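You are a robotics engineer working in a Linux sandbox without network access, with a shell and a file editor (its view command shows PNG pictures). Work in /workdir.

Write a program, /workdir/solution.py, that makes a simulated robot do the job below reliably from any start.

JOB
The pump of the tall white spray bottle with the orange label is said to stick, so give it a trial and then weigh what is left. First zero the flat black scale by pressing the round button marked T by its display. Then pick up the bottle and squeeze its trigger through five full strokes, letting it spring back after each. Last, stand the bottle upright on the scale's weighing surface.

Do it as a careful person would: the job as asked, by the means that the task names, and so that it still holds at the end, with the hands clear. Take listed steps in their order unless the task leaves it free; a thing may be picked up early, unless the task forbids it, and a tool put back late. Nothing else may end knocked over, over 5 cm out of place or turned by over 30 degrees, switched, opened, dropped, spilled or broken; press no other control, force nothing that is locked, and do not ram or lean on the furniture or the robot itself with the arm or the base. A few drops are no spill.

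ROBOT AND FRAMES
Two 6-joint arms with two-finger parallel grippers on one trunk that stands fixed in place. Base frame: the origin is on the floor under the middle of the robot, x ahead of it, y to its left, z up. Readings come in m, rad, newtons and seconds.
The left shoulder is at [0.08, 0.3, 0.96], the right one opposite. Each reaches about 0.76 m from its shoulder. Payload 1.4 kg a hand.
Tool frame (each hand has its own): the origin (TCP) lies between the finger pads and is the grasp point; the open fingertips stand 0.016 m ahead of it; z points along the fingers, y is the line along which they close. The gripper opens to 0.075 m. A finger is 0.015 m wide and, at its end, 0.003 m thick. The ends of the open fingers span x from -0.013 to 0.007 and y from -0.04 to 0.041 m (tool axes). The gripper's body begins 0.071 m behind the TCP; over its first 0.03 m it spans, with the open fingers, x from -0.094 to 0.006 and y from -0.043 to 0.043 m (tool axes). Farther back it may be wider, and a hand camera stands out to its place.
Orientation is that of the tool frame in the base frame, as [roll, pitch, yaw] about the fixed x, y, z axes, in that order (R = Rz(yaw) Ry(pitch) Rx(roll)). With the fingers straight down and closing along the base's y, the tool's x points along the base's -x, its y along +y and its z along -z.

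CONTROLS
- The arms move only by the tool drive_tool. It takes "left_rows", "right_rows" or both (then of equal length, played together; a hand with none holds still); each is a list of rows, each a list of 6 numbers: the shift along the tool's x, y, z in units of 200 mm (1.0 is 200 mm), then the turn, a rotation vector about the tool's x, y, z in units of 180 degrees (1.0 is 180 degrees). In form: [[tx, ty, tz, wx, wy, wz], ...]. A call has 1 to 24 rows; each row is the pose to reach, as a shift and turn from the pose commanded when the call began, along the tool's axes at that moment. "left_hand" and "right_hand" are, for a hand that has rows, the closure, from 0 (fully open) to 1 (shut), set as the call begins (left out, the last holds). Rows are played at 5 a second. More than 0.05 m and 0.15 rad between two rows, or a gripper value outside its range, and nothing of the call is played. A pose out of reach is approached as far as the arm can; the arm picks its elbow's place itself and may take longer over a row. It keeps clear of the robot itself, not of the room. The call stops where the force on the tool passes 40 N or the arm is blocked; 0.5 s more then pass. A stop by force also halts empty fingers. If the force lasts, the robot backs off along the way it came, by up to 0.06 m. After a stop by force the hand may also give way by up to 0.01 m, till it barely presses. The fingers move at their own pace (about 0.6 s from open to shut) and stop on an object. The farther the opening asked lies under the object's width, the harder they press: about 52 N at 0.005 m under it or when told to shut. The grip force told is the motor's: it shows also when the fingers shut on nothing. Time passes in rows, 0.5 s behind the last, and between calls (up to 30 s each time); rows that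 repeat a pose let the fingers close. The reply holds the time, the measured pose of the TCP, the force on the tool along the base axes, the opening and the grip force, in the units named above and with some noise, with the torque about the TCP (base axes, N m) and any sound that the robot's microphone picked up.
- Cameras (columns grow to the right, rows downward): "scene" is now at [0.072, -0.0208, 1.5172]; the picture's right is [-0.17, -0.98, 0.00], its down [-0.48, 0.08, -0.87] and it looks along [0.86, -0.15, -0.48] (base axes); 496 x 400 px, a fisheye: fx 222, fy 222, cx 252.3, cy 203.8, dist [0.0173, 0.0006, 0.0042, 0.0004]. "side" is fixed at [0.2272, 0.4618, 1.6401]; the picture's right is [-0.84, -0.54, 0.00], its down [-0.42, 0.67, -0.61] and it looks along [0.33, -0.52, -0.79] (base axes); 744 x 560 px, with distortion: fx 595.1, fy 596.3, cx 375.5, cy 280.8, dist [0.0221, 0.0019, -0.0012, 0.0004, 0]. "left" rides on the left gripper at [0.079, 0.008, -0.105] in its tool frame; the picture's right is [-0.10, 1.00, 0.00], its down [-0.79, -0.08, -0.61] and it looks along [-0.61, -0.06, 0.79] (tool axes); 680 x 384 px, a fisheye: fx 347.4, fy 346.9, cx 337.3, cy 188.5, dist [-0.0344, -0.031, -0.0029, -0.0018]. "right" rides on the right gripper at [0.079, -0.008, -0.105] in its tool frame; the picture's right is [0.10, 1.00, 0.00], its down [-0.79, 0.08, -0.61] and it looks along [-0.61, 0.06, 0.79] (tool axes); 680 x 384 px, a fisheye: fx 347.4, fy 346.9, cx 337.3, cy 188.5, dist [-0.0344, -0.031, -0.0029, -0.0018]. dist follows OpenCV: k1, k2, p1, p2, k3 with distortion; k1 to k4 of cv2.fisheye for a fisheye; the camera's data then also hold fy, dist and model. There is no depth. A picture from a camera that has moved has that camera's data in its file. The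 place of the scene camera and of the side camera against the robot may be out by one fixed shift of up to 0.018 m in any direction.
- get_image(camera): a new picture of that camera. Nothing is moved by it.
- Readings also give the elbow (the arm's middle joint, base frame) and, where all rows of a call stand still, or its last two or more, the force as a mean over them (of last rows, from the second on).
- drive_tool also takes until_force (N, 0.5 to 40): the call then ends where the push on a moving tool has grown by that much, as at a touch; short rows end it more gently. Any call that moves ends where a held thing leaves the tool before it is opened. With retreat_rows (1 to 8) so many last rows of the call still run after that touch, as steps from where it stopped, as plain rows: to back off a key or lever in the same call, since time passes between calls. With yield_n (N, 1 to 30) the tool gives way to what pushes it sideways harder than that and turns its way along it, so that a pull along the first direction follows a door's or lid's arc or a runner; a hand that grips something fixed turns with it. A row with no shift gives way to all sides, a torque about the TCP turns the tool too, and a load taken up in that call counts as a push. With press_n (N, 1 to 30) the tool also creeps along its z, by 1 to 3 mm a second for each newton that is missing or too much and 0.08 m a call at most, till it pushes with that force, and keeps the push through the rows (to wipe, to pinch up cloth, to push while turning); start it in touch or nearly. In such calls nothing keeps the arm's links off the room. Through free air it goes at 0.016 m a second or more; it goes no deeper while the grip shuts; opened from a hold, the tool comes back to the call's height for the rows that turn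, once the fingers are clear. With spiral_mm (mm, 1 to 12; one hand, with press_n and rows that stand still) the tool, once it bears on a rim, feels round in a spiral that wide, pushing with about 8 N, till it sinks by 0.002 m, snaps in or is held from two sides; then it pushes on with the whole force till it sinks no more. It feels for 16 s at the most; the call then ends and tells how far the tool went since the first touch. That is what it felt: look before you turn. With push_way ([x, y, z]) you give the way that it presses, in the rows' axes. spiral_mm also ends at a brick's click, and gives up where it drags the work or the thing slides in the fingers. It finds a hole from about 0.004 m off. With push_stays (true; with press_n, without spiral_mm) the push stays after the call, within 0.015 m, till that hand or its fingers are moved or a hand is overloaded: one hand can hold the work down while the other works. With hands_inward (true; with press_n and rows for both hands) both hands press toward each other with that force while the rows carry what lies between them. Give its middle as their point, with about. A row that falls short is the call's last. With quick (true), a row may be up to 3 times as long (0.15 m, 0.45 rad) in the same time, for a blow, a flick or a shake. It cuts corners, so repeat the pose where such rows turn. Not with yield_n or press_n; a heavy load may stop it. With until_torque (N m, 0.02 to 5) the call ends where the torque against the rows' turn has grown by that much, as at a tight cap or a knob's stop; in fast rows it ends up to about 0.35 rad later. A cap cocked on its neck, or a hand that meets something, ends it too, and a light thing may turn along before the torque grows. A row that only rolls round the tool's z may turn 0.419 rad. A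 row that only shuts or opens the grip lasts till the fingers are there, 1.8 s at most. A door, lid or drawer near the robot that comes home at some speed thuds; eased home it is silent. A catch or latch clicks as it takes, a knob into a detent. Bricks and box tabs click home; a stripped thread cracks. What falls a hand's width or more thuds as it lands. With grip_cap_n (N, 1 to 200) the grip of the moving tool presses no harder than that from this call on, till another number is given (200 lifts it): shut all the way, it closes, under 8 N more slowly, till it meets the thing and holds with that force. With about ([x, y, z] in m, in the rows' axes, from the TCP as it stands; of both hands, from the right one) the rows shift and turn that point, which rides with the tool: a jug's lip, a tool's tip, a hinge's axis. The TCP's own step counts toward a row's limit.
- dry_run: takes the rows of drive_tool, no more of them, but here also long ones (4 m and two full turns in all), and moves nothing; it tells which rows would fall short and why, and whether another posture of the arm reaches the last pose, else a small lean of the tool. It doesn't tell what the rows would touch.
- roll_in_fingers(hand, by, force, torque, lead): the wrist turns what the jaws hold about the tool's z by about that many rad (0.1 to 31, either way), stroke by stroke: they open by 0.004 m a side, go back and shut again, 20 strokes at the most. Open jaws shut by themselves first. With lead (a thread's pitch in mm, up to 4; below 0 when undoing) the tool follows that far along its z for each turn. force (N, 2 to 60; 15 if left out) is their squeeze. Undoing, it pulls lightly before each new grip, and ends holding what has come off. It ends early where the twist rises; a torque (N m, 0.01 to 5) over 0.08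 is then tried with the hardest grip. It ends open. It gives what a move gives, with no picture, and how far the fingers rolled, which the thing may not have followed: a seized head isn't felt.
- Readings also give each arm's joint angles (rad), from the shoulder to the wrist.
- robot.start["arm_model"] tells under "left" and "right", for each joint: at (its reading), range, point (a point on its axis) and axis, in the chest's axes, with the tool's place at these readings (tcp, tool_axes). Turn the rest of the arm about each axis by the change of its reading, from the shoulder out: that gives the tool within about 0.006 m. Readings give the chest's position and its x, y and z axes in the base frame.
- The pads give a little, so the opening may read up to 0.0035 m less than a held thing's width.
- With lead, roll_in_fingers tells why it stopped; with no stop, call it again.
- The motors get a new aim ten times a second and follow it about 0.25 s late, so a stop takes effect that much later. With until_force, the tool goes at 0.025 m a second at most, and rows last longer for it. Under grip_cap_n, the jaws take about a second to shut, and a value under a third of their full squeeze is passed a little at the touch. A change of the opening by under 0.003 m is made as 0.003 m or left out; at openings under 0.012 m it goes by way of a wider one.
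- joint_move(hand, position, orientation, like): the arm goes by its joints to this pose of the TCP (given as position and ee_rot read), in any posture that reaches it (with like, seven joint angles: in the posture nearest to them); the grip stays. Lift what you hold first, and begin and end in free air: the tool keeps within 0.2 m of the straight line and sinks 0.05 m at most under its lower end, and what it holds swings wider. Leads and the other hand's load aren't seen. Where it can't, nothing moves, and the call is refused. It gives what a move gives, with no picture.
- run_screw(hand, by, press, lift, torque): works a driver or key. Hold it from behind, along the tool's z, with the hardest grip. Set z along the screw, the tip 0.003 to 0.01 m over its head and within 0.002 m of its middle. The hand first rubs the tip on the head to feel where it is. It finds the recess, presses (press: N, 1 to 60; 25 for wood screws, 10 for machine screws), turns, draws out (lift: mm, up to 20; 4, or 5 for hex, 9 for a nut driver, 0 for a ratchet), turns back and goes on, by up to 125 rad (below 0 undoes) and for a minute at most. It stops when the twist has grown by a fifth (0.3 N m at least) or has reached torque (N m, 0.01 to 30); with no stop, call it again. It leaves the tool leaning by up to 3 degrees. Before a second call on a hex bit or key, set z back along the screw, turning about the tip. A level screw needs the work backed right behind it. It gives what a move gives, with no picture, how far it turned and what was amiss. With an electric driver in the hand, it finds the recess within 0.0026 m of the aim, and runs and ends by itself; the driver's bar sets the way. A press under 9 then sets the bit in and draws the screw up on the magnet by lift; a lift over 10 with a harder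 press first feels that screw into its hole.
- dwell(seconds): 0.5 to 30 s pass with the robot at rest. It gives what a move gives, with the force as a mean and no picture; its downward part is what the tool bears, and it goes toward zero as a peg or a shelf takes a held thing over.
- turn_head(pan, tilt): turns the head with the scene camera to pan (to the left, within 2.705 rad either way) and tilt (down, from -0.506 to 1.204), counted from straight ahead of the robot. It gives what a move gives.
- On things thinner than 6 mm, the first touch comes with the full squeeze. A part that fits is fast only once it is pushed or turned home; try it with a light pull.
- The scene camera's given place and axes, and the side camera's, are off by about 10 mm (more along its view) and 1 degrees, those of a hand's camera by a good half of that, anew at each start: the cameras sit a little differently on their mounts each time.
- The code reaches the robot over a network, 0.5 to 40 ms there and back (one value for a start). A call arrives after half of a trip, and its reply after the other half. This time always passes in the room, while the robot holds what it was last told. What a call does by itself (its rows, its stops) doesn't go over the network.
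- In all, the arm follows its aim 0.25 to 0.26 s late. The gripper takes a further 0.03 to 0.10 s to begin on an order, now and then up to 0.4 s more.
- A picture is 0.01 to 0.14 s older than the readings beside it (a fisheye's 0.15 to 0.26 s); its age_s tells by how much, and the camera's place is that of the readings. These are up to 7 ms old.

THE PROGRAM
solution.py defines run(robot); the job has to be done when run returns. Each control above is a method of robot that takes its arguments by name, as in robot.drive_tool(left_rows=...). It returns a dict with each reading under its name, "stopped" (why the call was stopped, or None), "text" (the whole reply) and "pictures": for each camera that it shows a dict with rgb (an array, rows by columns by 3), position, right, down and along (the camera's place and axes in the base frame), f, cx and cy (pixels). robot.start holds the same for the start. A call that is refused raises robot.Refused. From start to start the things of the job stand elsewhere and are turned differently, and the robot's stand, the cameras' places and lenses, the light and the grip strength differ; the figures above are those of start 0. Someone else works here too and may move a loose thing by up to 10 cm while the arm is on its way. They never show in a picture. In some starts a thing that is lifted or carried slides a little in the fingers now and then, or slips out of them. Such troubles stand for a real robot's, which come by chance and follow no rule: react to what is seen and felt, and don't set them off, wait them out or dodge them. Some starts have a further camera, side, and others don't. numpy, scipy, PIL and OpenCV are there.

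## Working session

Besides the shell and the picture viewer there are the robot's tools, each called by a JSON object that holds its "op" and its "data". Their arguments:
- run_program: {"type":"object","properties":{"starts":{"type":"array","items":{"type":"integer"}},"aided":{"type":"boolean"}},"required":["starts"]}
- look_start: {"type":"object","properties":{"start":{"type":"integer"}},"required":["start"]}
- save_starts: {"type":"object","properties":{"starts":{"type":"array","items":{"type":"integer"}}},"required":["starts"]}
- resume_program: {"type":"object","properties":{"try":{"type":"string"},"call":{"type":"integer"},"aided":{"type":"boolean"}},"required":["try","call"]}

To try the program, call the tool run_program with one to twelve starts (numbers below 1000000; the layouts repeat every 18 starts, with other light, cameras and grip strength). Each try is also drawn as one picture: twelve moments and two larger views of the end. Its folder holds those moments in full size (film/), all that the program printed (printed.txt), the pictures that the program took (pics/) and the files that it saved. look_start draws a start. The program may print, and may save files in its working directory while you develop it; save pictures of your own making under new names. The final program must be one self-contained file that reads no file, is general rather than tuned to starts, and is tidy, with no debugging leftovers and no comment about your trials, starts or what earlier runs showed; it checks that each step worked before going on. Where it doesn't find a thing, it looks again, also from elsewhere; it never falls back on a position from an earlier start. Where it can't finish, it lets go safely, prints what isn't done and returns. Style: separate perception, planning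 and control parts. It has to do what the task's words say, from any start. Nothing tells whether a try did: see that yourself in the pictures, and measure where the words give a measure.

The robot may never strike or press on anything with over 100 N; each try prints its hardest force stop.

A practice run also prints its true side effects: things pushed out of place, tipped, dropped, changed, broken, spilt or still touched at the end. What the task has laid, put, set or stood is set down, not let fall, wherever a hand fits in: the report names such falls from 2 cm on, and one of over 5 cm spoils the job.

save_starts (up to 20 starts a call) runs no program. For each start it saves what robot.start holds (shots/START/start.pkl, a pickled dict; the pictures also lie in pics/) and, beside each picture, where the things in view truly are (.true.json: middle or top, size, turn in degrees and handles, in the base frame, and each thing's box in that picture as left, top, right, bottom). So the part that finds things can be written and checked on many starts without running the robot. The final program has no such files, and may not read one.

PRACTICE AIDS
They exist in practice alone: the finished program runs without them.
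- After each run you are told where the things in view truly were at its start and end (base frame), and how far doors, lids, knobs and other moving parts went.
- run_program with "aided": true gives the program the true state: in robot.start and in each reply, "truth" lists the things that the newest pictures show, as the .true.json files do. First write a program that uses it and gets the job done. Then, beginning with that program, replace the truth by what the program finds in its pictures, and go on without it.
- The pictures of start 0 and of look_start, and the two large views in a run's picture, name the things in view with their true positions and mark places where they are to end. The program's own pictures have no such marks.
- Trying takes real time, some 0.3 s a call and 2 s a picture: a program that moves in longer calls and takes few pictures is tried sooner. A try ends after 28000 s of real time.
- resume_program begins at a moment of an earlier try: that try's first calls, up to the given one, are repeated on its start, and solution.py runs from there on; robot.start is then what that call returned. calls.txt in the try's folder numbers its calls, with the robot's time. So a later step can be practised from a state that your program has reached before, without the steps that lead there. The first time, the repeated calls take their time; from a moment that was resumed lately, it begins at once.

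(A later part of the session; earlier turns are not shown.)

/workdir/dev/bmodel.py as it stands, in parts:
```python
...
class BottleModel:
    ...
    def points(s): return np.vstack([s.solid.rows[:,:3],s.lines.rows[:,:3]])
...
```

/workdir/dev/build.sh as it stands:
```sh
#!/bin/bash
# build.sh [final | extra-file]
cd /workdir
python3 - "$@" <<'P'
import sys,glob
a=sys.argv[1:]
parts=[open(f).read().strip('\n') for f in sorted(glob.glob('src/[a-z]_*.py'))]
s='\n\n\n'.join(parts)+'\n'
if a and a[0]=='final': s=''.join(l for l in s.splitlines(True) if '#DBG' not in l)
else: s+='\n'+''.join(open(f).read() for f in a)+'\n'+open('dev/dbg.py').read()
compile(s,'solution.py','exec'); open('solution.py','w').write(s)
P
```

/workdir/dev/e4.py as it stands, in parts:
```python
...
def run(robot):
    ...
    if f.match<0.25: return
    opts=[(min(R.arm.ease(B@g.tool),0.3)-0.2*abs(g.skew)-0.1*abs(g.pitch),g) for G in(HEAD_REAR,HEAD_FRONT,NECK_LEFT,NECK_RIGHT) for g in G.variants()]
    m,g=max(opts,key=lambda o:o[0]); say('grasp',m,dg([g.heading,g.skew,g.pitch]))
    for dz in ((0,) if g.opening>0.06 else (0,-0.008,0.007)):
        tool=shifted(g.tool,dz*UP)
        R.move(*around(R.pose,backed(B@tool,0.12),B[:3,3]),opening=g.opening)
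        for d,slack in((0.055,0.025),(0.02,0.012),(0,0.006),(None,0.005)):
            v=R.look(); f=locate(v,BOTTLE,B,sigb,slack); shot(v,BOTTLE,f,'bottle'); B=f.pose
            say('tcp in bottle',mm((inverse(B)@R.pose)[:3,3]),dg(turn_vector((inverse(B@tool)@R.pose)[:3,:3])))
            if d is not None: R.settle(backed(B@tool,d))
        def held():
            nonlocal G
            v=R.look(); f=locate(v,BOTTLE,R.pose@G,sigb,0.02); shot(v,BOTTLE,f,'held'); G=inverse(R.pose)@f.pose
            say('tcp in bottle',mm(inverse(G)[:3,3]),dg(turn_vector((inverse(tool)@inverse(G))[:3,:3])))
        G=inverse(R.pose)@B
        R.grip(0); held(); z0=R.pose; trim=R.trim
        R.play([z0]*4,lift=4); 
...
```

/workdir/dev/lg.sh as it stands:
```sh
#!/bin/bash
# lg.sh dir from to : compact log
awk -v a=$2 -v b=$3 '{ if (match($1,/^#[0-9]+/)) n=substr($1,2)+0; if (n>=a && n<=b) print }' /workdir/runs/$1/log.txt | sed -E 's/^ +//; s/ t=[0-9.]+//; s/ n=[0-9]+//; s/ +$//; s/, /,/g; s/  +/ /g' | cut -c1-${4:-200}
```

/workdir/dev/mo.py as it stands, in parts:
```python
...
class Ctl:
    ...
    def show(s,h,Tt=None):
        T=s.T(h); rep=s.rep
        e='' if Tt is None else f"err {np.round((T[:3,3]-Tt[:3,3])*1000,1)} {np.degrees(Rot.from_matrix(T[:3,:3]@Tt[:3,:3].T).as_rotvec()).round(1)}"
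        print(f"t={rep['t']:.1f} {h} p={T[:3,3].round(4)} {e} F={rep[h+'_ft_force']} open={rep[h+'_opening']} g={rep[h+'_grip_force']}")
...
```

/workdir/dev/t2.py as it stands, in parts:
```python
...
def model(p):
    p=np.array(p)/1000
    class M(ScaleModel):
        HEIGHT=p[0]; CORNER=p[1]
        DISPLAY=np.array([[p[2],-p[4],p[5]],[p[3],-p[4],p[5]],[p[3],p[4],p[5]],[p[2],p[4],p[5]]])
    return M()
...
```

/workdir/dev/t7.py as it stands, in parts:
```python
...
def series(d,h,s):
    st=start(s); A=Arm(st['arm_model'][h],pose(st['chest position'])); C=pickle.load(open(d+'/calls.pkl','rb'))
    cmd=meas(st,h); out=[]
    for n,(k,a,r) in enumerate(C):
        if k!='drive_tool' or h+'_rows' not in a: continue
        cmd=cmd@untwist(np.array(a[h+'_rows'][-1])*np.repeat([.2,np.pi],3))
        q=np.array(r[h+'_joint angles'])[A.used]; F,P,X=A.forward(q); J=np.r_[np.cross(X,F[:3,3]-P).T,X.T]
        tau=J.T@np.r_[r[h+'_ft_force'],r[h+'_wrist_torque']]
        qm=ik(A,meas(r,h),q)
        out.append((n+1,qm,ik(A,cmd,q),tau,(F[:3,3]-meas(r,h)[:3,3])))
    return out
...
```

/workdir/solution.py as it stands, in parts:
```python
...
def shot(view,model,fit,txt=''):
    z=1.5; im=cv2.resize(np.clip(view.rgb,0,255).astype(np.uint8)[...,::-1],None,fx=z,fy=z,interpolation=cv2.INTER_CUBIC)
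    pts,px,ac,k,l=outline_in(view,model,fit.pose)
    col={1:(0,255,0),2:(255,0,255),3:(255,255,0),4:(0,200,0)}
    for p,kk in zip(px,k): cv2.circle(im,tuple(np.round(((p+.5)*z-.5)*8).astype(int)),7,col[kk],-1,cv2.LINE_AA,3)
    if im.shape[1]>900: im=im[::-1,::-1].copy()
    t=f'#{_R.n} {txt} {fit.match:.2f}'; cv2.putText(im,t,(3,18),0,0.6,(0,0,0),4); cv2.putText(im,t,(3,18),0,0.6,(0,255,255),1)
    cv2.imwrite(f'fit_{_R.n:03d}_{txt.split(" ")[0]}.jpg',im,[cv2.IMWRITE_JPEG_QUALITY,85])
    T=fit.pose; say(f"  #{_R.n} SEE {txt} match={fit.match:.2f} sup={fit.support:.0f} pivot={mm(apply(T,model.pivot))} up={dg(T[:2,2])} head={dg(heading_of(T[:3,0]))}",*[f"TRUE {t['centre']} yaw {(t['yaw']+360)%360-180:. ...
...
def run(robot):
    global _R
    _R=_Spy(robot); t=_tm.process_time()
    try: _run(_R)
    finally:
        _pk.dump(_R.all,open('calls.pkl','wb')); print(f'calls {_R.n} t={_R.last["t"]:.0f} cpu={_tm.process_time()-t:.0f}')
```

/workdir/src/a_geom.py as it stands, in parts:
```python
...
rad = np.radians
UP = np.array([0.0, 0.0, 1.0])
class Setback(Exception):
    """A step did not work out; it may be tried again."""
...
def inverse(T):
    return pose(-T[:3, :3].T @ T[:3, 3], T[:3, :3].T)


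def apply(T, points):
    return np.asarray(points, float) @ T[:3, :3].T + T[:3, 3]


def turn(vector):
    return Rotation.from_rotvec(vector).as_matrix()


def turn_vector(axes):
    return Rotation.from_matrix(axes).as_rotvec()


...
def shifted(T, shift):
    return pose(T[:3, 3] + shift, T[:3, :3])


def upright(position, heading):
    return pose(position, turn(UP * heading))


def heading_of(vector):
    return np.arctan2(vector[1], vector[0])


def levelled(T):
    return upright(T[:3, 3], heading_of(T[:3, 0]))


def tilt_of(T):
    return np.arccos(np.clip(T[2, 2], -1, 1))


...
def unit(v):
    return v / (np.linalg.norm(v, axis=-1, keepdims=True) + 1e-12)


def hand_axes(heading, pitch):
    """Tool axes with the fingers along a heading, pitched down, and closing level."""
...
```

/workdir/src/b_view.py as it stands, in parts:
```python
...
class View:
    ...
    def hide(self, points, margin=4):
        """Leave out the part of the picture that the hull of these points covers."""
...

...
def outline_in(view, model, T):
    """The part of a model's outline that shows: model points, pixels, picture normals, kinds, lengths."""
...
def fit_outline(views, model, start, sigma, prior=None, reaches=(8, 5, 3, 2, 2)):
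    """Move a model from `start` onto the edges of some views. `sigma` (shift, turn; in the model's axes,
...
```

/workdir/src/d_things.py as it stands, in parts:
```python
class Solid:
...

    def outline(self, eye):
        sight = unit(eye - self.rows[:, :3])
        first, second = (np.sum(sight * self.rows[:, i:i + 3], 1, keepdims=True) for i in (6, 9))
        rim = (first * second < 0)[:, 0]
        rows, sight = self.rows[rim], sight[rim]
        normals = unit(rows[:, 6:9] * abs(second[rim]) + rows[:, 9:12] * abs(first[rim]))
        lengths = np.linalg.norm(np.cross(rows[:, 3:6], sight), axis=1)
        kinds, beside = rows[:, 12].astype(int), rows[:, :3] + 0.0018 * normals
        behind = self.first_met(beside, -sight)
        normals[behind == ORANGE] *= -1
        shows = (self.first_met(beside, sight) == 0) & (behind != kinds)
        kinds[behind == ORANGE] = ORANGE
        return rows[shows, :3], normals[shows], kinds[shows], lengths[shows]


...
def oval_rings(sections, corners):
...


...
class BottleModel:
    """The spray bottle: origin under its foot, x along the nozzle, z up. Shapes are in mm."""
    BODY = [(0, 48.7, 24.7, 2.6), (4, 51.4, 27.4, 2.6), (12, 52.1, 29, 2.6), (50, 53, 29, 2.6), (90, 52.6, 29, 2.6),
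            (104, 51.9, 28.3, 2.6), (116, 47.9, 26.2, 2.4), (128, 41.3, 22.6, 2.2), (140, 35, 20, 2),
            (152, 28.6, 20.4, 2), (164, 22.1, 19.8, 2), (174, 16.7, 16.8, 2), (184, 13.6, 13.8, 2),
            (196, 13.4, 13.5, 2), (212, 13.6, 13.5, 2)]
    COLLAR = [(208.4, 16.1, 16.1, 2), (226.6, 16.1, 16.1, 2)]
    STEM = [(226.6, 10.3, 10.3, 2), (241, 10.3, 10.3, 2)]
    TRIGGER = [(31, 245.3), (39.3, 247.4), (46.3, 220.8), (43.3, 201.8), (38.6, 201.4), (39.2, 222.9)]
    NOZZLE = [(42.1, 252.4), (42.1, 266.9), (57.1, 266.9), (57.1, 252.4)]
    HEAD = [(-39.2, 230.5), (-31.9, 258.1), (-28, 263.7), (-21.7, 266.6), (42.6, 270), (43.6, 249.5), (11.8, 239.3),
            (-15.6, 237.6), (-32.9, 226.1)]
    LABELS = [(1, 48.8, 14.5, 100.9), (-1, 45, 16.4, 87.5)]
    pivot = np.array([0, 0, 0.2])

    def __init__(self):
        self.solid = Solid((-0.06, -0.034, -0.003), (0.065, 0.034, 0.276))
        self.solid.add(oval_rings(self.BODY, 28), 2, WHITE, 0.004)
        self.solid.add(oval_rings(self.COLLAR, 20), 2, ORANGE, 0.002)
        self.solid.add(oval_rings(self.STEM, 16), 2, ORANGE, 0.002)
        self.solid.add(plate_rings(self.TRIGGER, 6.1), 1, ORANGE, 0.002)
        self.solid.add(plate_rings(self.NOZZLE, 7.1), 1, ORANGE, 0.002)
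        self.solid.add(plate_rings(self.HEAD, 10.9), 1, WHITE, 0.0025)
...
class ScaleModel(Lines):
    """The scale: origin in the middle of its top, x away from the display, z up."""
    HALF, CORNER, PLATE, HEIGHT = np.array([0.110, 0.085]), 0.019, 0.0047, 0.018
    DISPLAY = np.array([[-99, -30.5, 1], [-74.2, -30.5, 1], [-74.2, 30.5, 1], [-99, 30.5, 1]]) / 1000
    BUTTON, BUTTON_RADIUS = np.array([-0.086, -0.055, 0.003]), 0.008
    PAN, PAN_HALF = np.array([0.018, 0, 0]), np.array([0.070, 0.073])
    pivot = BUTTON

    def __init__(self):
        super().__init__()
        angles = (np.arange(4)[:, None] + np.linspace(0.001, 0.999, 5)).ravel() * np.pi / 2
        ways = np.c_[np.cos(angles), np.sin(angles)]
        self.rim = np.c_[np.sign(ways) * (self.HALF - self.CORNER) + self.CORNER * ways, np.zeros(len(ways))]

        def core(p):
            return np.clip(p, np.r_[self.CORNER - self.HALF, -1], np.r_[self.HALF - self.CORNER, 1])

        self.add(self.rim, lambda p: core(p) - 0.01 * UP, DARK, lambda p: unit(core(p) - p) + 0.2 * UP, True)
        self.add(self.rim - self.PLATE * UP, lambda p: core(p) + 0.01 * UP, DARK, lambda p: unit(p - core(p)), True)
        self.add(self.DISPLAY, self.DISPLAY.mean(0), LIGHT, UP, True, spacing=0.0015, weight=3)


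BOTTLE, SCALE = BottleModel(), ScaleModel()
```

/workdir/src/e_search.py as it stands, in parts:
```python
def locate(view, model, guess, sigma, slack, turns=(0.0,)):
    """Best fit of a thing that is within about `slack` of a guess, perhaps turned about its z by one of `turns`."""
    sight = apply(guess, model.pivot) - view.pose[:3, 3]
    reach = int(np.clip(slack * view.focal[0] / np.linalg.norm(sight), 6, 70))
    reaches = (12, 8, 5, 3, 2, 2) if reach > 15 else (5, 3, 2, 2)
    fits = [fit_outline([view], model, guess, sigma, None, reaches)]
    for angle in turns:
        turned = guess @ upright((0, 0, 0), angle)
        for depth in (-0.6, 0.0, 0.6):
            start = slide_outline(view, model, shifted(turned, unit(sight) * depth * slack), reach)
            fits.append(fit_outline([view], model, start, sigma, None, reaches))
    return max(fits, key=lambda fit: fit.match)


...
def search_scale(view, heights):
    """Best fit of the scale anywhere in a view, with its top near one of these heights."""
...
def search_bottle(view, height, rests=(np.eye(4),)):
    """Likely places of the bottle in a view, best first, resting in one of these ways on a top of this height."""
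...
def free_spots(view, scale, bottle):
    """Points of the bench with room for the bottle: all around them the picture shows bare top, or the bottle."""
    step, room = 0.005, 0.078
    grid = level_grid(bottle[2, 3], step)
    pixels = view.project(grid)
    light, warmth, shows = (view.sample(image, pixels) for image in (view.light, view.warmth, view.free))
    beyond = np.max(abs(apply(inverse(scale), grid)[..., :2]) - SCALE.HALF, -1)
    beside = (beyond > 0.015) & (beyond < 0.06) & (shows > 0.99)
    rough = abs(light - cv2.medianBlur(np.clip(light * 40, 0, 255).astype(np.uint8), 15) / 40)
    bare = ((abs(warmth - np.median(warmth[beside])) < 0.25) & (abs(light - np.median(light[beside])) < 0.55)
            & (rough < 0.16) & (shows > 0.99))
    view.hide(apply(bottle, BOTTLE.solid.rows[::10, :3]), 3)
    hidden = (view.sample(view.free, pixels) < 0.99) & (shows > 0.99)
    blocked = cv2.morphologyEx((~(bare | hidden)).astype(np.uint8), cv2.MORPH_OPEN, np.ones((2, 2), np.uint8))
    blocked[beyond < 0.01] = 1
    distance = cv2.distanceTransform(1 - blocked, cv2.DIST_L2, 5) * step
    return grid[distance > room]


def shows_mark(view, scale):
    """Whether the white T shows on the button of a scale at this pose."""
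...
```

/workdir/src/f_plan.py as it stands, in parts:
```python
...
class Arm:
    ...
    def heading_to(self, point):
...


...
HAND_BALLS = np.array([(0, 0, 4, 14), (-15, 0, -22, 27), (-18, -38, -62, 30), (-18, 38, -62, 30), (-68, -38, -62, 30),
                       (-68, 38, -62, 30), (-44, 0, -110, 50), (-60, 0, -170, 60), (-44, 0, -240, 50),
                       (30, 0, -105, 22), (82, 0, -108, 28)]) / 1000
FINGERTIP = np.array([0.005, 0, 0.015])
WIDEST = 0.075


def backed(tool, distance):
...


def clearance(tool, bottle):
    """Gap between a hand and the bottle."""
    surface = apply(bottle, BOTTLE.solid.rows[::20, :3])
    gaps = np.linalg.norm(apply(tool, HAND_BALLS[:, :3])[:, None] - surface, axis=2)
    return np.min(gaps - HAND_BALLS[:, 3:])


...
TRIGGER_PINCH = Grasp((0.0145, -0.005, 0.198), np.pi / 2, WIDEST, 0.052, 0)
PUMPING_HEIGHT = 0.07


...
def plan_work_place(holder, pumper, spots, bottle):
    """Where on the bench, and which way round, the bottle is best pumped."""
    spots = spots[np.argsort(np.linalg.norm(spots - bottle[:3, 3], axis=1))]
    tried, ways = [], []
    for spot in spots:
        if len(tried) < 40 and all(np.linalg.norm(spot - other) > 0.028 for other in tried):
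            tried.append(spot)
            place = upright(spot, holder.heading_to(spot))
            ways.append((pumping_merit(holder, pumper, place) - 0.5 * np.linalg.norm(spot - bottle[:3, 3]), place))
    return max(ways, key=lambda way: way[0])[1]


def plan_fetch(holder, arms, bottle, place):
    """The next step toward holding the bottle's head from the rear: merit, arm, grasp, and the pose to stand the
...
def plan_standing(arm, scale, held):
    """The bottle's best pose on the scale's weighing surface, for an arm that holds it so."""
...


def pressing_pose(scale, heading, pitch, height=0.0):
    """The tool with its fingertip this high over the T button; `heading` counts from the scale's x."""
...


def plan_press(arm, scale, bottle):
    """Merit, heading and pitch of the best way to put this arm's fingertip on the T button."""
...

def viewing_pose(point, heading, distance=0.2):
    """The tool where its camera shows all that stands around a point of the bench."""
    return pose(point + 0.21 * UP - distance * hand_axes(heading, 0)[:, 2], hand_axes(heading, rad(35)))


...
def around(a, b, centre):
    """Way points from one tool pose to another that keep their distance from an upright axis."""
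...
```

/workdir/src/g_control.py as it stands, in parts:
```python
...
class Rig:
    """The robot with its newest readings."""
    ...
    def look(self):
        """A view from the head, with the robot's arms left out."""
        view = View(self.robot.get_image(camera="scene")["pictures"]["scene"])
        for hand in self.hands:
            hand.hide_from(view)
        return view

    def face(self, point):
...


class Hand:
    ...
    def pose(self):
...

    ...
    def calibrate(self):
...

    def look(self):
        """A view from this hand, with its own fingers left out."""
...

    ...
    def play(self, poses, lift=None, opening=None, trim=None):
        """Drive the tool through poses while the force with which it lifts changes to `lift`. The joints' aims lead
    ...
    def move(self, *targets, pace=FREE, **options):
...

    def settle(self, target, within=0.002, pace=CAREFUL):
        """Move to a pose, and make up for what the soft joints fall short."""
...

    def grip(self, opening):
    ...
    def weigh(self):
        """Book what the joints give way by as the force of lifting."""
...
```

```bash
cd /workdir && python3 - <<'P'
import re
def sub(f,a,b,n=1):
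    s=open(f).read(); assert s.count(a)>=1,(f,a); open(f,'w').write(s.replace(a,b,n))
sub('src/d_things.py',"""    pivot = np.array([0, 0, 0.2])
""","""    name, pivot = "bottle", np.array([0, 0, 0.2])
    sigma, least_match = [0.02, 0.02, 0.02, rad(3), rad(3), rad(10)], 0.25
""")
sub('src/d_things.py',"""    pivot = BUTTON
""","""    name, pivot = "scale", BUTTON
    sigma, least_match = [0.02, 0.02, 0.02, rad(3), rad(3), rad(3)], 0.4
""")
sub('src/d_things.py',"""    def outline(self, eye):
        printed =""","""    def surface(self, T):
        \"\"\"Points all over the bottle at a pose.\"\"\"
        return apply(T, self.solid.rows[::20, :3])

    def outline(self, eye):
        printed =""")
sub('src/f_plan.py',"""    surface = apply(bottle, BOTTLE.solid.rows[::20, :3])
    gaps = np.linalg.norm(apply(tool, HAND_BALLS[:, :3])[:, None] - surface, axis=2)""","""    gaps = np.linalg.norm(apply(tool, HAND_BALLS[:, :3])[:, None] - BOTTLE.surface(bottle), axis=2)""")
sub('src/e_search.py',"view.hide(apply(bottle, BOTTLE.solid.rows[::10, :3]), 3)","view.hide(BOTTLE.surface(bottle), 3)")
sub('src/e_search.py',"def locate(view, model, guess, sigma, slack, turns=(0.0,)):","def locate(view, model, guess, slack, turns=(0.0,)):")
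sub('src/e_search.py',"fits = [fit_outline([view], model, guess, sigma, None, reaches)]","fits = [fit_outline([view], model, guess, model.sigma, None, reaches)]")
sub('src/e_search.py',"""start, sigma, None, reaches))
    return max(fits, key=lambda fit: fit.match)
""","""start, model.sigma, None, reaches))
    shot(view, model, max(fits, key=lambda fit: fit.match), model.name)  #DBG
    return max(fits, key=lambda fit: fit.match)


def recognise(view, model, guess, slack, turns=(0.0,)):
    \"\"\"The pose of a thing that ought to be near a guess.\"\"\"
    for wider in (1, 2.5):
        fit = locate(view, model, guess, wider * slack, turns)
        if fit.match > model.least_match:
            return fit.pose
    raise Setback(f"the {model.name} is not where it was expected")
""")
sub('src/e_search.py',"""    return grid[distance > room]
""","""    front = scale[0, 3] - SCALE.HALF[0] + 0.055
    strip = (grid[..., 0] > min(front, bottle[0, 3] + 0.03)) & (grid[..., 0] < max(front + 0.04, bottle[0, 3]))
    return grid[(distance > room) & strip]


def stands_on_pan(scale, bottle):
    \"\"\"Whether the bottle is upright with all of its foot on the weighing surface.\"\"\"
    on_scale = inverse(scale) @ bottle
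    foot = apply(on_scale, oval_rings(BOTTLE.BODY[:1], 16)[0]) - SCALE.PAN
    log('on pan', mm(on_scale[:3, 3] - SCALE.PAN) + dg([tilt_of(on_scale), heading_of(on_scale[:3, 0])]))  #DBG
    return tilt_of(on_scale) < rad(10) and np.all(abs(foot) < [*SCALE.PAN_HALF, 0.03])
""")
sub('src/f_plan.py','''def viewing_pose(point, heading, distance=0.2):
    """The tool where its camera shows all that stands around a point of the bench."""
    return pose(point + 0.21 * UP - distance * hand_axes(heading, 0)[:, 2], hand_axes(heading, rad(35)))
''','''def viewing_pose(arm, point, low=False):
    """The tool where its camera shows what stands at a point of the bench or, looking low, lies around it."""
    heading = arm.heading_to(point)
    distance, pitch = (0.24, 52) if low else (0.2, 35)
    return pose(point + 0.21 * UP - distance * hand_axes(heading, 0)[:, 2], hand_axes(heading, rad(pitch)))
''')
s=open('src/g_control.py').read()
s+='''
    def go_round(self, target, centre, **options):
        """Move to a pose without coming nearer to what stands at `centre`."""
        self.move(*around(self.pose, target, centre), **options)

    def close_in(self, grasp, bottle, others=()):
        """Bring the open fingers round the bottle, looking on the way. Gives the bottle's pose as last seen."""
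        self.go_round(backed(bottle @ grasp.tool, STANDOFF), bottle[:3, 3], opening=grasp.opening)
        for distance, slack in ((0.055, 0.03), (0.02, 0.012), (0, 0.006)):
            bottle = recognise(self.look(), BOTTLE, bottle, slack)
            self.settle(backed(bottle @ grasp.tool, distance))
        bottle = recognise(self.look(), BOTTLE, bottle, 0.005)
        log('tcp in bottle', mm((inverse(bottle) @ self.pose)[:3, 3]) + dg(turn_vector((inverse(bottle @ grasp.tool) @ self.pose)[:3, :3])))  #DBG
        return bottle

    def back_off(self):
        self.move(backed(self.pose, STANDOFF), pace=self.CAREFUL)

    def go_home(self):
        if np.linalg.norm(self.pose[:3, 3] - self.rest[:3, 3]) > 0.03:
            self.go_round(self.rest, backed(self.pose, -STANDOFF)[:3, 3], opening=WIDEST)


class Hold:
    """A hand's hold on the bottle. Poses of the bottle are those that this hand's readings give."""

    def __init__(self, hand, grasp, bottle):
        self.hand, self.grasp, self.home = hand, grasp, bottle
        self.held, self.unloaded = inverse(hand.pose) @ bottle, hand.trim

    @property
    def bottle(self):
        return self.hand.pose @ self.held

    @property
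    def grips(self):
        return abs(self.hand.opening - self.grasp.width) < 0.008

    def check(self):
        """Make sure that the bottle is in the fingers, and see how it sits there."""
        if not self.grips:
            raise Setback("the bottle is not in the fingers")
        self.held = inverse(self.hand.pose) @ recognise(self.hand.look(), BOTTLE, self.bottle, 0.015)
        log('held', mm(inverse(self.held)[:3, 3]) + dg(turn_vector((inverse(self.held @ self.grasp.tool))[:3, :3])))  #DBG

    def lift(self, height):
        """Pull upward harder until the bottle comes off its base, then raise it."""
        hand, start = self.hand, self.hand.pose
        for force in np.arange(4, 16, 1.5):
            hand.play([start] * 3, lift=force, trim=self.unloaded)
            if hand.pose[2, 3] > start[2, 3] + 0.012:
                break
        hand.settle(shifted(start, height * UP), 0.006)
        hand.weigh()
        self.check()

    def carry(self, place, height):
        self.hand.settle(shifted(place, height * UP) @ inverse(self.held), 0.006)
        self.check()

    def put_down(self, place):
        """Lower the bottle until its base bears it, and open the fingers."""
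        hand, tool = self.hand, place @ inverse(self.held)
        hand.settle(shifted(tool, 0.008 * UP), 0.005)
        hand.play([tool] * 6, lift=-1, trim=self.unloaded)
        hand.play([tool] * 2, lift=0, trim=self.unloaded)
        hand.grip(self.grasp.opening)
'''
open('src/g_control.py','w').write(s)
sub('src/f_plan.py',"WIDEST = 0.075\n","WIDEST, STANDOFF = 0.075, 0.12\n")
sub('src/f_plan.py',"PUMPING_HEIGHT = 0.07\n","CARRYING_HEIGHT, PUMPING_HEIGHT = 0.04, 0.07\n")
sub('src/f_plan.py',"""    spots = spots[np.argsort(np.linalg.norm(spots - bottle[:3, 3], axis=1))]
""","""    spots = spots[np.argsort(np.linalg.norm(spots - bottle[:3, 3], axis=1))] if len(spots) else [bottle[:3, 3]]
""")
open('src/f_plan.py','a').write('''

def moved_like(T, start, end):
    """A pose, moved and turned about the vertical as much as from `start` to `end`."""
    angle = heading_of(end[:3, 0]) - heading_of(start[:3, 0])
    return pose(T[:3, 3] + end[:3, 3] - start[:3, 3], turn(UP * angle) @ T[:3, :3])
''')
P
cat > src/h_job.py <<'P'
# ======================================================================== the job

class Job:
    """The steps of the job and how far they have got. `scale`, `bottle` and `spots` are as the head last saw them."""
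    STROKES = 5
    ALL_ROUND = rad(np.arange(0, 360, 45))

    def __init__(self, robot):
        self.rig = Rig(robot)
        self.holder, self.pumper = self.rig.hands
        self.scale = self.bottle = self.spots = self.hold = None
        self.zeroed, self.strokes, self.weighed = False, 0, False

    def undone(self):
        steps = {"zeroing the scale": self.zeroed,
                 f"{self.STROKES - self.strokes} strokes of the trigger": self.strokes == self.STROKES,
                 "standing the bottle on the scale": self.weighed}
        return [step for step, done in steps.items() if not done]

    def advance(self):
        """Look at how things stand, and take the next step."""
        self.survey()
        if not self.zeroed:
            self.zero_scale()
        elif self.strokes == self.STROKES and self.is_on_scale():
            self.weighed = True
        else:
            self.handle_bottle()

    def clear_hands(self, *hands):
        for hand in hands or self.rig.hands:
            hand.go_home()

    def survey(self):
        """Find the scale, the bottle and bare bench; look another way if one of them does not show."""
        self.clear_hands()
        if self.scale is None:
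            for hand in self.rig.hands:
                hand.calibrate()
        for aside in (0.0, -0.25, 0.25):
            self.rig.face(self.holder.arm.shoulder * [1, 0, 1] + [0.57, aside - 0.05, -0.06])
            view = self.rig.look()
            scale = search_scale(view, self.holder.arm.shoulder[2] - np.array([0.18, 0.1, 0.02]))
            shot(view, SCALE, scale, 'scenescale')  #DBG
            if scale.match < SCALE.least_match:
                continue
            self.scale = levelled(scale.pose)
            for fit in search_bottle(view, self.scale[2, 3] - SCALE.HEIGHT)[:3]:
                shot(view, BOTTLE, fit, 'scenebottle')  #DBG
                try:
                    self.bottle = self.confirm(levelled(fit.pose))
                except Setback:
                    continue
                self.spots = free_spots(view, self.scale, self.bottle)
                return
            self.clear_hands()
        raise Setback("the scale or the bottle was not found")

    def confirm(self, bottle):
        """Check from close by that the bottle is at a place, and which way it points."""
        hand = min(self.rig.hands, key=lambda hand: np.linalg.norm(hand.arm.shoulder - bottle[:3, 3]))
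        seen = self.inspect(hand, bottle, self.ALL_ROUND)
        return upright(bottle[:3, 3], heading_of(seen[:3, 0]))

    def approach(self, hand, point, low=False):
        """A view of a point of the bench from this hand, with the other out of the way."""
        self.clear_hands(*[other for other in self.rig.hands if other is not hand])
        hand.move(viewing_pose(hand.arm, point, low), opening=WIDEST)
        return hand.look()

    def inspect(self, hand, bottle, turns=(0.0,)):
        seen = recognise(self.approach(hand, bottle[:3, 3]), BOTTLE, bottle, 0.04, turns)
        if np.linalg.norm(apply(seen, BOTTLE.pivot) - apply(bottle, BOTTLE.pivot)) > 0.055:
            raise Setback("the bottle has been moved")
        return seen

    def zero_scale(self):
        """Press the T button with the shut fingers, harder until it clicks."""
        (_, *way), hand = max(((plan_press(hand.arm, self.scale, self.bottle), hand) for hand in self.rig.hands),
                              key=lambda plan: plan[0])
        log('press', hand.name + dg(way))  #DBG
        self.clear_hands()
        scale, hover = self.scale, pressing_pose(self.scale, *way, 0.06)
        hand.move(shifted(hover, -0.05 * unit(hover[:3, 2] * [1, 1, 0])), opening=0)
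        for height, slack in ((0.03, 0.04), (0.012, 0.015), (0.003, 0.006)):
            view = hand.look()
            scale = recognise(view, SCALE, scale, slack)
            shows_mark(view, scale)
            hand.settle(pressing_pose(scale, *way, height))
        touch, trim = pressing_pose(scale, *way), hand.trim
        for force in (3, 6, 10, 16, 25):
            hand.play([touch] * 4, lift=-force, trim=trim)
            self.zeroed = "click" in str(self.rig.readings.get("heard"))
            if self.zeroed:
                break
        hand.play([touch] * 4, lift=0, trim=trim)
        hand.move(backed(shifted(touch, 0.04 * UP), 0.06), pace=hand.CAREFUL, trim=trim)
        if not self.zeroed:
            raise Setback("the button did not click")

    def handle_bottle(self):
        """Pick the bottle up: to pump and weigh it or, while it points the wrong way for that, to stand it anew."""
        place = plan_work_place(self.holder.arm, self.pumper.arm, self.spots, self.bottle)
        hands = {hand.arm: hand for hand in self.rig.hands}
        merit, arm, grasp, stand = plan_fetch(self.holder.arm, hands, self.bottle, place)
        log('PLAN', f'{hands[arm].name} {merit:.2f} grasp{dg([grasp.heading, grasp.skew, grasp.pitch])} place{mm(place[:3, 3])}{dg(heading_of(place[:3, 0]))} stand{None if stand is None else dg(heading_of(stand[:3, 0]))}')  #DBG
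        hand = hands[arm]
        hold = self.hold = Hold(hand, grasp, hand.close_in(grasp, self.inspect(hand, self.bottle)))
        hand.grip(0)
        hold.check()
        hold.lift(CARRYING_HEIGHT)
        if stand is not None:
            stand = moved_like(hold.home, self.bottle, stand)
            hold.carry(stand, CARRYING_HEIGHT)
        else:
            if self.strokes < self.STROKES:
                hold.carry(moved_like(hold.home, self.bottle, place), PUMPING_HEIGHT)
                self.pump()
            stand = self.carry_to_scale()
        hold.put_down(stand)
        self.hold = None
        hand.back_off()

    def pump(self):
        """Pinch the trigger against the bottle's collar with the free hand, and let it go again."""
        hand = self.pumper
        bottle = hand.close_in(TRIGGER_PINCH, self.hold.bottle)
        while self.strokes < self.STROKES:
            hand.grip(0)
            hand.play([hand.pose] * 2)
            hand.look()
            self.strokes += 1
            hand.grip(WIDEST)
            hand.play([hand.pose] * 2)
            bottle = recognise(hand.look(), BOTTLE, bottle, 0.006)
            log('tcp in bottle', mm((inverse(bottle) @ hand.pose)[:3, 3]))  #DBG
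            hand.settle(bottle @ TRIGGER_PINCH.tool)
        hand.back_off()
        hand.go_home()

    def carry_to_scale(self):
        """Bring the bottle over the weighing surface, with the free hand looking on. Gives the pose to stand it at."""
        hold, height = self.hold, 0.04
        stand = plan_standing(hold.hand.arm, self.scale, hold.held)
        on_scale, stand = inverse(self.scale) @ stand, moved_like(hold.home, self.bottle, stand)
        hold.carry(stand, height)
        self.pumper.move(viewing_pose(self.pumper.arm, apply(self.scale, SCALE.PAN), low=True))
        for _ in range(4):
            view = self.pumper.look()
            bottle = recognise(view, BOTTLE, hold.bottle, 0.04)
            view.hide(BOTTLE.surface(bottle))
            goal = recognise(view, SCALE, self.scale, 0.05) @ on_scale
            stand = hold.bottle @ inverse(bottle) @ goal
            log('off', mm((inverse(goal) @ bottle)[:3, 3]) + dg(turn_vector((inverse(goal) @ bottle)[:3, :3])))  #DBG
            if np.linalg.norm((inverse(goal) @ bottle)[:2, 3]) < 0.008:
                return stand
            hold.carry(stand, 0.025)
        raise Setback("the bottle did not come over the weighing surface")

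    def is_on_scale(self):
        if np.linalg.norm((inverse(self.scale) @ self.bottle)[:2, 3]) > SCALE.HALF[0]:
            return False
        view = self.approach(self.holder, self.bottle[:3, 3], low=True)
        bottle = recognise(view, BOTTLE, self.bottle, 0.04)
        view.hide(BOTTLE.surface(bottle))
        return stands_on_pan(recognise(view, SCALE, self.scale, 0.04), bottle)


def run(robot):
    job = Job(robot)
    for _ in range(8):
        job.advance()
        if not job.undone():
            break
    job.clear_hands()
P
cat > dev/dbg.py <<'P'
import pickle as _pk, time as _tm, traceback as _tb
_F=open('log.txt','w')
np.set_printoptions(precision=4,suppress=True,linewidth=200)
def say(*a): print(*a,file=_F,flush=True)
def mm(v): return '['+' '.join(f'{1000*x:.0f}' for x in v)+']'
def dg(v): return '['+' '.join(f'{np.degrees(x):.0f}' for x in np.atleast_1d(v))+']'
def _truth():
    tr={t['name']:t for t in _R.all[-1][2].get('truth',[])}; o=''
    if 'spray bottle' in tr:
        t=tr['spray bottle']; o+=f" TRUE {mm(t['centre'][:2])} y{(t['yaw']+360)%360-180:.0f} t{t['tilt']} f{1000*t['foot_top_z'][0]-860:.0f}"
    if abs(tr.get('spray bottle trigger',{}).get('now',0))>0.3: o+=f" trig {tr['spray bottle trigger']['now']}"
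    return o
def log(kind,name=None,**k):
    if kind!='play': say(f'#{_R.n}',kind,name,k or '')
    else:
        r=_R.last; e=k['got'][:3,3]-k['target'][:3,3]; o=k['options']
        say(f"#{_R.n} {name[0]} p={mm(k['got'][:3,3])} e={mm(e)}{dg(turn_vector(k['got'][:3,:3]@k['target'][:3,:3].T))} Fz={r[name+'_ft_force'][2]:.0f} o={1000*r[name+'_opening']:.1f} {o or ''} {r['stopped'] or ''}",*[l for l in r['text'].split('\n') if 'hear' in l.lower() or 'short' in l.lower()])
def shot(view,model,fit,txt=''):
    z=1.5; im=cv2.resize(np.clip(view.rgb,0,255).astype(np.uint8)[...,::-1],None,fx=z,fy=z,interpolation=cv2.INTER_CUBIC)
    pts,px,ac,k,l=outline_in(view,model,fit.pose)
    col={1:(0,255,0),2:(255,0,255),3:(255,255,0),4:(0,200,0)}
    for p,kk in zip(px,k): cv2.circle(im,tuple(np.round(((p+.5)*z-.5)*8).astype(int)),9,col[kk],-1,cv2.LINE_AA,3)
    if im.shape[1]>900: im=im[::-1,::-1].copy()
    t=f'#{_R.n} {txt} {fit.match:.2f}'; cv2.putText(im,t,(3,28),0,1,(0,0,0),5); cv2.putText(im,t,(3,28),0,1,(0,255,255),2)
    cv2.imwrite(f'fit_{_R.n:03d}_{txt.split(" ")[0]}.jpg',im,[cv2.IMWRITE_JPEG_QUALITY,85])
    T=fit.pose; say(f"#{_R.n} SEE {txt} m={fit.match:.2f} s={fit.support:.0f} {mm(apply(T,model.pivot))} up{dg(T[:2,2])} h{dg(heading_of(T[:3,0]))}"+(_truth() if model is BOTTLE else ''))
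class _Spy:
    def __init__(s,robot): s.r=robot; s.start=robot.start; s.Refused=robot.Refused; s.n=0; s.last=robot.start; s.all=[('start',{},{x:y for x,y in robot.start.items() if x!='pictures'})]
    def __getattr__(s,k):
        f=getattr(s.r,k)
        def g(**a):
            s.n+=1; rep=f(**a)
            if 't' in rep: s.last=rep
            s.all.append((k,a,{x:y for x,y in rep.items() if x!='pictures'}))
            return rep
        return g
_run=run
def run(robot):
    global _R
    _R=_Spy(robot); t=_tm.process_time()
    try: _run(_R)
    except Exception as e: say(_tb.format_exc()); print('EXC',repr(e)[:200])
    finally:
        _pk.dump(_R.all,open('calls.pkl','wb')); print(f'calls {_R.n} t={_R.last["t"]:.0f} cpu={_tm.process_time()-t:.0f}')
P
sed -i "s/options=f'{opening or \"\"} lift={self.lift:.1f} trim={dg(self.trim)}')/options=f'L{self.lift:.1f}' if self.lift else '')/" src/g_control.py && grep -n DBG src/g_control.py | head -3
cat dev/all.py; dev/build.sh && python3 -c "import solution" && rm -f log.txt; python3 - <<'P'
import pickle
c=pickle.load(open('/workdir/runs/005_start0/calls.pkl','rb'))
for k,a,r in c:
    if 'heard' in r: print(k,r['heard'])
P
```

```text
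99:            log('play', self.name, target=poses[-1], got=self.pose, rows=len(rows), options=f'L{self.lift:.1f}' if self.lift else '')  #DBG
137:        log('tcp in bottle', mm((inverse(bottle) @ self.pose)[:3, 3]) + dg(turn_vector((inverse(bottle @ grasp.tool) @ self.pose)[:3, :3])))  #DBG
168:        log('held', mm(inverse(self.held)[:3, 3]) + dg(turn_vector((inverse(self.held @ self.grasp.tool))[:3, :3])))  #DBG
import glob
for _f in sorted(glob.glob('src/[a-z]_*.py')): exec(compile(open(_f).read(),_f,'exec'))
exec(open('dev/util.py').read())
drive_tool click
```

{"op": "run_program", "data": {"starts": [0], "aided": true}}

```text
start 0: the program ran to its end; ended at 120 s after 82 calls; force stops 0; side effects: none; picture: runs/006_start0/film.png
truly, at the start (base frame, m): parts scale tare button middle [0.579, 0.045, 0.879], slid to -0.0 (shut 0.0, open 0.002); spray bottle middle [0.587, -0.079, 0.995], turned 82.0 degrees; spray bottle trigger middle [0.582, -0.116, 1.085], turned to -0.0 degrees (shut 0.0, open 20.0); parts scale pan top [0.683, 0.1, 0.878], turned -90.0 degrees; big nut middle [0.6, 0.48, 0.864], turned -50.0 degrees; parts scale middle [0.665, 0.1, 0.869], turned -90.0 degrees; long bolt middle [0.641, 0.531, 0.865], turned 20.0 degrees; big nut middle [0.692, 0.505, 0.864], turned -70.0 degrees; big nut middle [0.71, 0.485, 0.864], turned -90.0 degrees; long bolt middle [0.697, 0.568, 0.865], turned -138.0 degrees; right workbench drawer middle [0.779, -0.369, 0.735], slid to 0.0 (shut 0.0, open 0.544); wire brush middle [0.806, 0.27, 0.88], turned -88.0 degrees; long bolt middle [0.748, 0.518, 0.865], turned -98.0 degrees; left workbench drawer middle [0.779, 0.369, 0.735], slid to 0.0 (shut 0.0, open 0.544);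 vice jaw middle [0.535, 0.7, 0.93], slid to 0.0 (shut 0.0, open 0.08); cross screwdriver middle [0.825, -0.38, 0.875], turned 98.0 degrees
truly, at the end (base frame, m): parts scale tare button middle [0.579, 0.045, 0.879], slid to -0.0 (shut 0.0, open 0.002); spray bottle middle [0.611, -0.068, 0.995], turned 141.0 degrees; spray bottle trigger middle [0.64, -0.09, 1.085], turned to -0.0 degrees (shut 0.0, open 20.0); parts scale pan top [0.683, 0.1, 0.878], turned -90.0 degrees; parts scale middle [0.665, 0.1, 0.869], turned -90.0 degrees
truly, parts that move: parts scale tare button slides from 0 (shut) to 2 (open) mm: -0 at the start, -0 to 1.7 on the way, -0 at the end; spray bottle trigger turns from 0 (shut) to 20 (open) degrees: -0 at the start, -0 to -0 on the way, -0 at the end; right workbench drawer slides from 0 (shut) to 544 (open) mm: 0 at the start, 0 to 0 on the way, 0 at the end; left workbench drawer slides from 0 (shut) to 544 (open) mm: 0 at the start, 0 to 0 on the way, 0 at the end; vice jaw slides from 0 (shut) to 80 (open) mm: 0 at the start, 0 to 0 on the way, 0 at the end; vice screw bar turns from 0 (shut) to 200 (open) degrees: 0 at the start, 0 to 0 on the way, 0 at the end; bracket bolt turns from 0 (shut) to 200 (open) degrees: 0 at the start, 0 to 0 on the way, 0 at the end; started nail slides from 0 (shut) to 24 (open) mm: 0 at the start, 0 to 0 on the way, 0 at the end
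EXC Setback('the left arm was stopped: stopped in row 4 (left hand): the held thing left the tool; the commanded pose is now the measured one')
calls 82 t=120 cpu=24
```

```bash
cd /workdir && dev/lg.sh 006_start0 1 200 170
```

```text
#1 l p=[331 300 1049] e=[1 0 -1][0 0 -0] Fz=-0 o=74.9
#2 r p=[330 -302 1051] e=[-0 -1 0][0 0 0] Fz=3 o=74.9
#6 SEE scenescale m=0.77 s=223 [584 38 874] up[-0 0] h[0]
#6 SEE scenebottle m=0.42 s=156 [591 -85 1055] up[0 0] h[-95] TRUE [587 -79] y-98 t0 f0
#7 r p=[405 -163 1060] e=[-2 -0 -6][-1 0 -1] Fz=-2 o=74.9
#8 SEE bottle m=0.47 s=545 [582 -66 1076] up[-2 -2] h[-96] TRUE [587 -79] y-98 t0 f0
#8 press left[-58 40]
#9 r p=[335 -294 1057] e=[5 6 7][-0 -1 1] Fz=2 o=74.9
#10 l p=[552 89 952] e=[0 2 4][0 -0 1] Fz=-2 o=0.0
#11 SEE scale m=0.78 s=673 [578 43 868] up[4 1] h[0]
#11 mark 1.0554657
#12 l p=[578 50 913] e=[1 0 1][0 -0 -1] Fz=-1 o=0.0
#13 SEE scale m=0.66 s=1037 [580 45 872] up[4 1] h[-0]
#13 mark 0.8672066
#14 l p=[576 49 900] e=[-2 -3 3][0 -0 -0] Fz=1 o=0.0
#15 l p=[576 51 898] e=[-1 -1 0][0 0 -0] Fz=2 o=0.0
#16 SEE scale m=0.59 s=1163 [582 47 872] up[4 1] h[-0]
#16 mark 0.63365364
#17 l p=[578 54 890] e=[-1 -1 1][-0 -0 0] Fz=2 o=0.0
#18 l p=[582 54 886] e=[3 -0 1][-0 -0 -0] Fz=2 o=0.0 L-3.0 heard: click
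#19 l p=[583 53 889] e=[5 -2 3][-1 -1 -0] Fz=1 o=0.0
#20 l p=[558 94 947] e=[1 -0 -18][0 2 0] Fz=-3 o=0.0
#21 l p=[331 300 1060] e=[1 0 10][0 -2 -0] Fz=2 o=74.9
#23 SEE scenescale m=0.77 s=223 [584 37 876] up[-0 0] h[0]
#23 SEE scenebottle m=0.42 s=156 [592 -85 1056] up[0 0] h[-96] TRUE [587 -79] y-98 t0 f0
#24 r p=[404 -172 1066] e=[-3 -8 -0][-0 1 -1] Fz=-2 o=74.9
#25 SEE bottle m=0.46 s=525 [582 -67 1076] up[-2 -2] h[-96] TRUE [587 -79] y-98 t0 f0
#25 PLAN right 0.78 grasp[90 0 0] place[615 -85 856][-36] stand[-36]
#26 r p=[407 -162 1070] e=[0 2 3][0 -0 1] Fz=-2 o=74.9
#27 SEE bottle m=0.48 s=511 [583 -67 1074] up[-2 -2] h[-96] TRUE [587 -79] y-98 t0 f0
#28 r p=[460 -58 1065] e=[0 -4 -4][0 0 0] Fz=1 o=50.2
#29 SEE bottle m=0.52 s=396 [586 -71 1072] up[-0 -2] h[-95] TRUE [587 -79] y-98 t0 f0
#30 r p=[525 -64 1074] e=[-3 2 4][-0 -1 -0] Fz=-1 o=50.2
#31 r p=[528 -65 1069] e=[0 0 -0][-0 0 -0] Fz=-0 o=50.2
#32 SEE bottle m=0.53 s=462 [588 -76 1071] up[1 -2] h[-95] TRUE [587 -79] y-98 t0 f0
#33 r p=[563 -75 1070] e=[-1 -1 1][0 -0 0] Fz=-1 o=50.2
#34 SEE bottle m=0.46 s=414 [587 -78 1070] up[0 -1] h[-95] TRUE [587 -79] y-98 t0 f0
#35 r p=[584 -77 1064] e=[1 1 -4][0 0 -0] Fz=-1 o=50.2
#36 r p=[584 -76 1066] e=[1 1 -3][-0 1 -0] Fz=-2 o=50.2
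#37 r p=[584 -76 1066] e=[1 1 -2][-0 1 0] Fz=-1 o=50.2
#38 r p=[584 -77 1066] e=[1 1 -2][-1 0 -0] Fz=0 o=50.2
#39 SEE bottle m=0.39 s=347 [586 -79 1070] up[-0 -1] h[-95] TRUE [587 -79] y-98 t0 f0
#39 tcp in bottle [-2 -3 196][1 1 -1]
#40 r p=[584 -78 1067] e=[0 -1 1][0 -0 -0] Fz=-0 o=32.3
#41 SEE bottle m=0.43 s=302 [587 -78 1070] up[1 -1] h[-95] TRUE [587 -79] y-98 t0 f0
#41 held [0 -3 197][1 -0 0]
#42 r p=[585 -79 1069] e=[0 -1 2][0 -1 -0] Fz=-5 o=32.3 L4.0
#43 r p=[585 -79 1070] e=[1 -1 2][0 -1 0] Fz=-5 o=32.3 L5.5
#44 r p=[585 -79 1071] e=[1 -1 3][0 -1 0] Fz=-7 o=32.3 L7.0
#45 r p=[585 -79 1073] e=[1 -1 6][1 -1 0] Fz=-8 o=32.3 L8.5
#46 r p=[587 -78 1081] e=[2 0 14][2 -3 0] Fz=-8 o=32.3 L10.0
#47 r p=[584 -79 1107] e=[-0 -1 0][1 -1 0] Fz=-11 o=32.3 L10.0
#48 SEE bottle m=0.44 s=314 [586 -79 1110] up[-0 -1] h[-95] TRUE [587 -79] y-97 t0 f36
#48 held [0 -2 197][1 0 0]
#49 r p=[609 -78 1122] e=[-4 -0 14][0 -1 -1] Fz=-9 o=32.3 L7.4
#50 r p=[613 -78 1108] e=[0 -0 0][-0 0 -0] Fz=-8 o=32.3 L7.4
#51 SEE bottle m=0.37 s=264 [615 -76 1111] up[1 -1] h[-35] TRUE [619 -71] y-38 t4 f33
#51 held [-1 -3 197][1 0 0]
#52 r p=[614 -78 1079] e=[2 -0 4][0 -0 0] Fz=-6 o=32.3 L7.4
#53 r p=[610 -77 1068] e=[-2 1 1][0 -1 1] Fz=2 o=32.3 L-1.0
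#54 r p=[610 -78 1069] e=[-2 0 2][-0 -1 1] Fz=-1 o=32.3
#55 r p=[608 -76 1069] e=[-2 1 0][0 -0 1] Fz=-1 o=50.2
#56 r p=[544 -178 1066] e=[4 -3 -2][-0 0 -1] Fz=-1 o=50.5
#57 r p=[331 -300 1053] e=[1 0 3][0 -1 0] Fz=-1 o=74.9
#59 SEE scenescale m=0.78 s=224 [584 37 876] up[-0 0] h[0]
#59 SEE scenebottle m=0.38 s=124 [607 -75 1060] up[0 0] h[-37] TRUE [609 -69] y-37 t0 f0
#60 r p=[425 -156 1069] e=[2 -2 -1][-0 0 -1] Fz=-3 o=74.9
#61 SEE bottle m=0.52 s=590 [603 -56 1075] up[-1 -2] h[-34] TRUE [609 -69] y-37 t0 f0
#61 PLAN left 0.94 grasp[0 0 0] place[615 -80 860][-35] standNone
#62 r p=[332 -297 1053] e=[2 3 2][-0 -1 1] Fz=1 o=74.9
#63 l p=[441 46 1068] e=[-3 6 -2][0 1 1] Fz=-2 o=74.9
#64 SEE bottle m=0.32 s=226 [609 -61 1039] up[1 2] h[-36] TRUE [609 -69] y-37 t0 f0
#65 l p=[510 13 1099] e=[0 -2 6][0 -1 -1] Fz=2 o=74.9
#66 SEE bottle m=0.41 s=152 [616 -66 1039] up[3 1] h[-38] TRUE [609 -69] y-37 t0 f0
#67 l p=[570 -29 1092] e=[-1 -1 -3][-0 -0 0] Fz=-1 o=74.9
#68 l p=[572 -28 1094] e=[1 0 -1][0 0 -0] Fz=-1 o=74.9
#69 SEE bottle m=0.40 s=240 [616 -64 1043] up[4 0] h[-38] TRUE [609 -69] y-37 t0 f0
#70 l p=[600 -47 1098] e=[-0 1 0][-0 -0 -0] Fz=-2 o=74.9
#71 SEE bottle m=0.33 s=234 [615 -65 1045] up[4 -1] h[-39] TRUE [609 -69] y-37 t0 f0
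#72 l p=[615 -61 1100] e=[0 2 1][-0 0 0] Fz=-2 o=74.9
#73 l p=[615 -63 1099] e=[1 -1 0][-0 0 0] Fz=-0 o=74.9
#74 SEE bottle m=0.34 s=285 [613 -65 1046] up[4 -0] h[-39] TRUE [609 -69] y-37 t0 f0
#74 tcp in bottle [-3 0 253][-0 -0 1]
#75 l p=[615 -63 1099] e=[-0 -0 -0][0 0 -0] Fz=0 o=24.1
#76 SEE bottle m=0.36 s=216 [613 -64 1046] up[6 -1] h[-40] TRUE [609 -69] y-38 t0 f0
#76 held [-4 -1 253][-1 -2 1]
#77 l p=[615 -64 1101] e=[0 -1 2][-0 -0 -0] Fz=-6 o=23.8 L4.0
#78 l p=[615 -64 1102] e=[0 -0 3][-0 0 -0] Fz=-4 o=23.8 L5.5
#79 l p=[615 -63 1103] e=[0 0 4][-0 0 -0] Fz=-6 o=23.8 L7.0
#80 l p=[616 -62 1104] e=[1 1 5][-0 -0 -0] Fz=-3 o=23.8 L8.5
#81 l p=[616 -65 1112] e=[1 -1 12][-1 -2 -0] Fz=-8 o=23.8 L10.0
#82 l p=[608 -59 1240] e=[-7 4 101][-8 -14 -0] Fz=1 o=0.0 L10.0 stopped in row 4 (left hand): the held thing left the tool; the commanded pose is now the measured one
Traceback (most recent call last):
File "solution.py",line 1226,in run
try: _run(_R)
~~~~^^^^
File "solution.py",line 1180,in run
job.advance()
~~~~~~~~~~~^^
File "solution.py",line 1036,in advance
self.handle_bottle()
~~~~~~~~~~~~~~~~~~^^
File "solution.py",line 1119,in handle_bottle
hold.lift(CARRYING_HEIGHT)
~~~~~~~~~^^^^^^^^^^^^^^^^^
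File "solution.py",line 992,in lift
hand.settle(shifted(start,height * UP),0.006)
~~~~~~~~~~~^^^^^^^^^^^^^^^^^^^^^^^^^^^^^^^^^^^^
File "solution.py",line 931,in settle
self.move(target,pace=pace)
~~~~~~~~~^^^^^^^^^^^^^^^^^^^
File "solution.py",line 923,in move
self.play(poses[1:],**options)
~~~~~~~~~^^^^^^^^^^^^^^^^^^^^^^
File "solution.py",line 917,in play
raise Setback(f"the {self.name} arm was stopped: {self.rig.readings['stopped']}")
<run_path>.Setback: the left arm was stopped: stopped in row 4 (left hand): the held thing left the tool; the commanded pose is now the measured one
```

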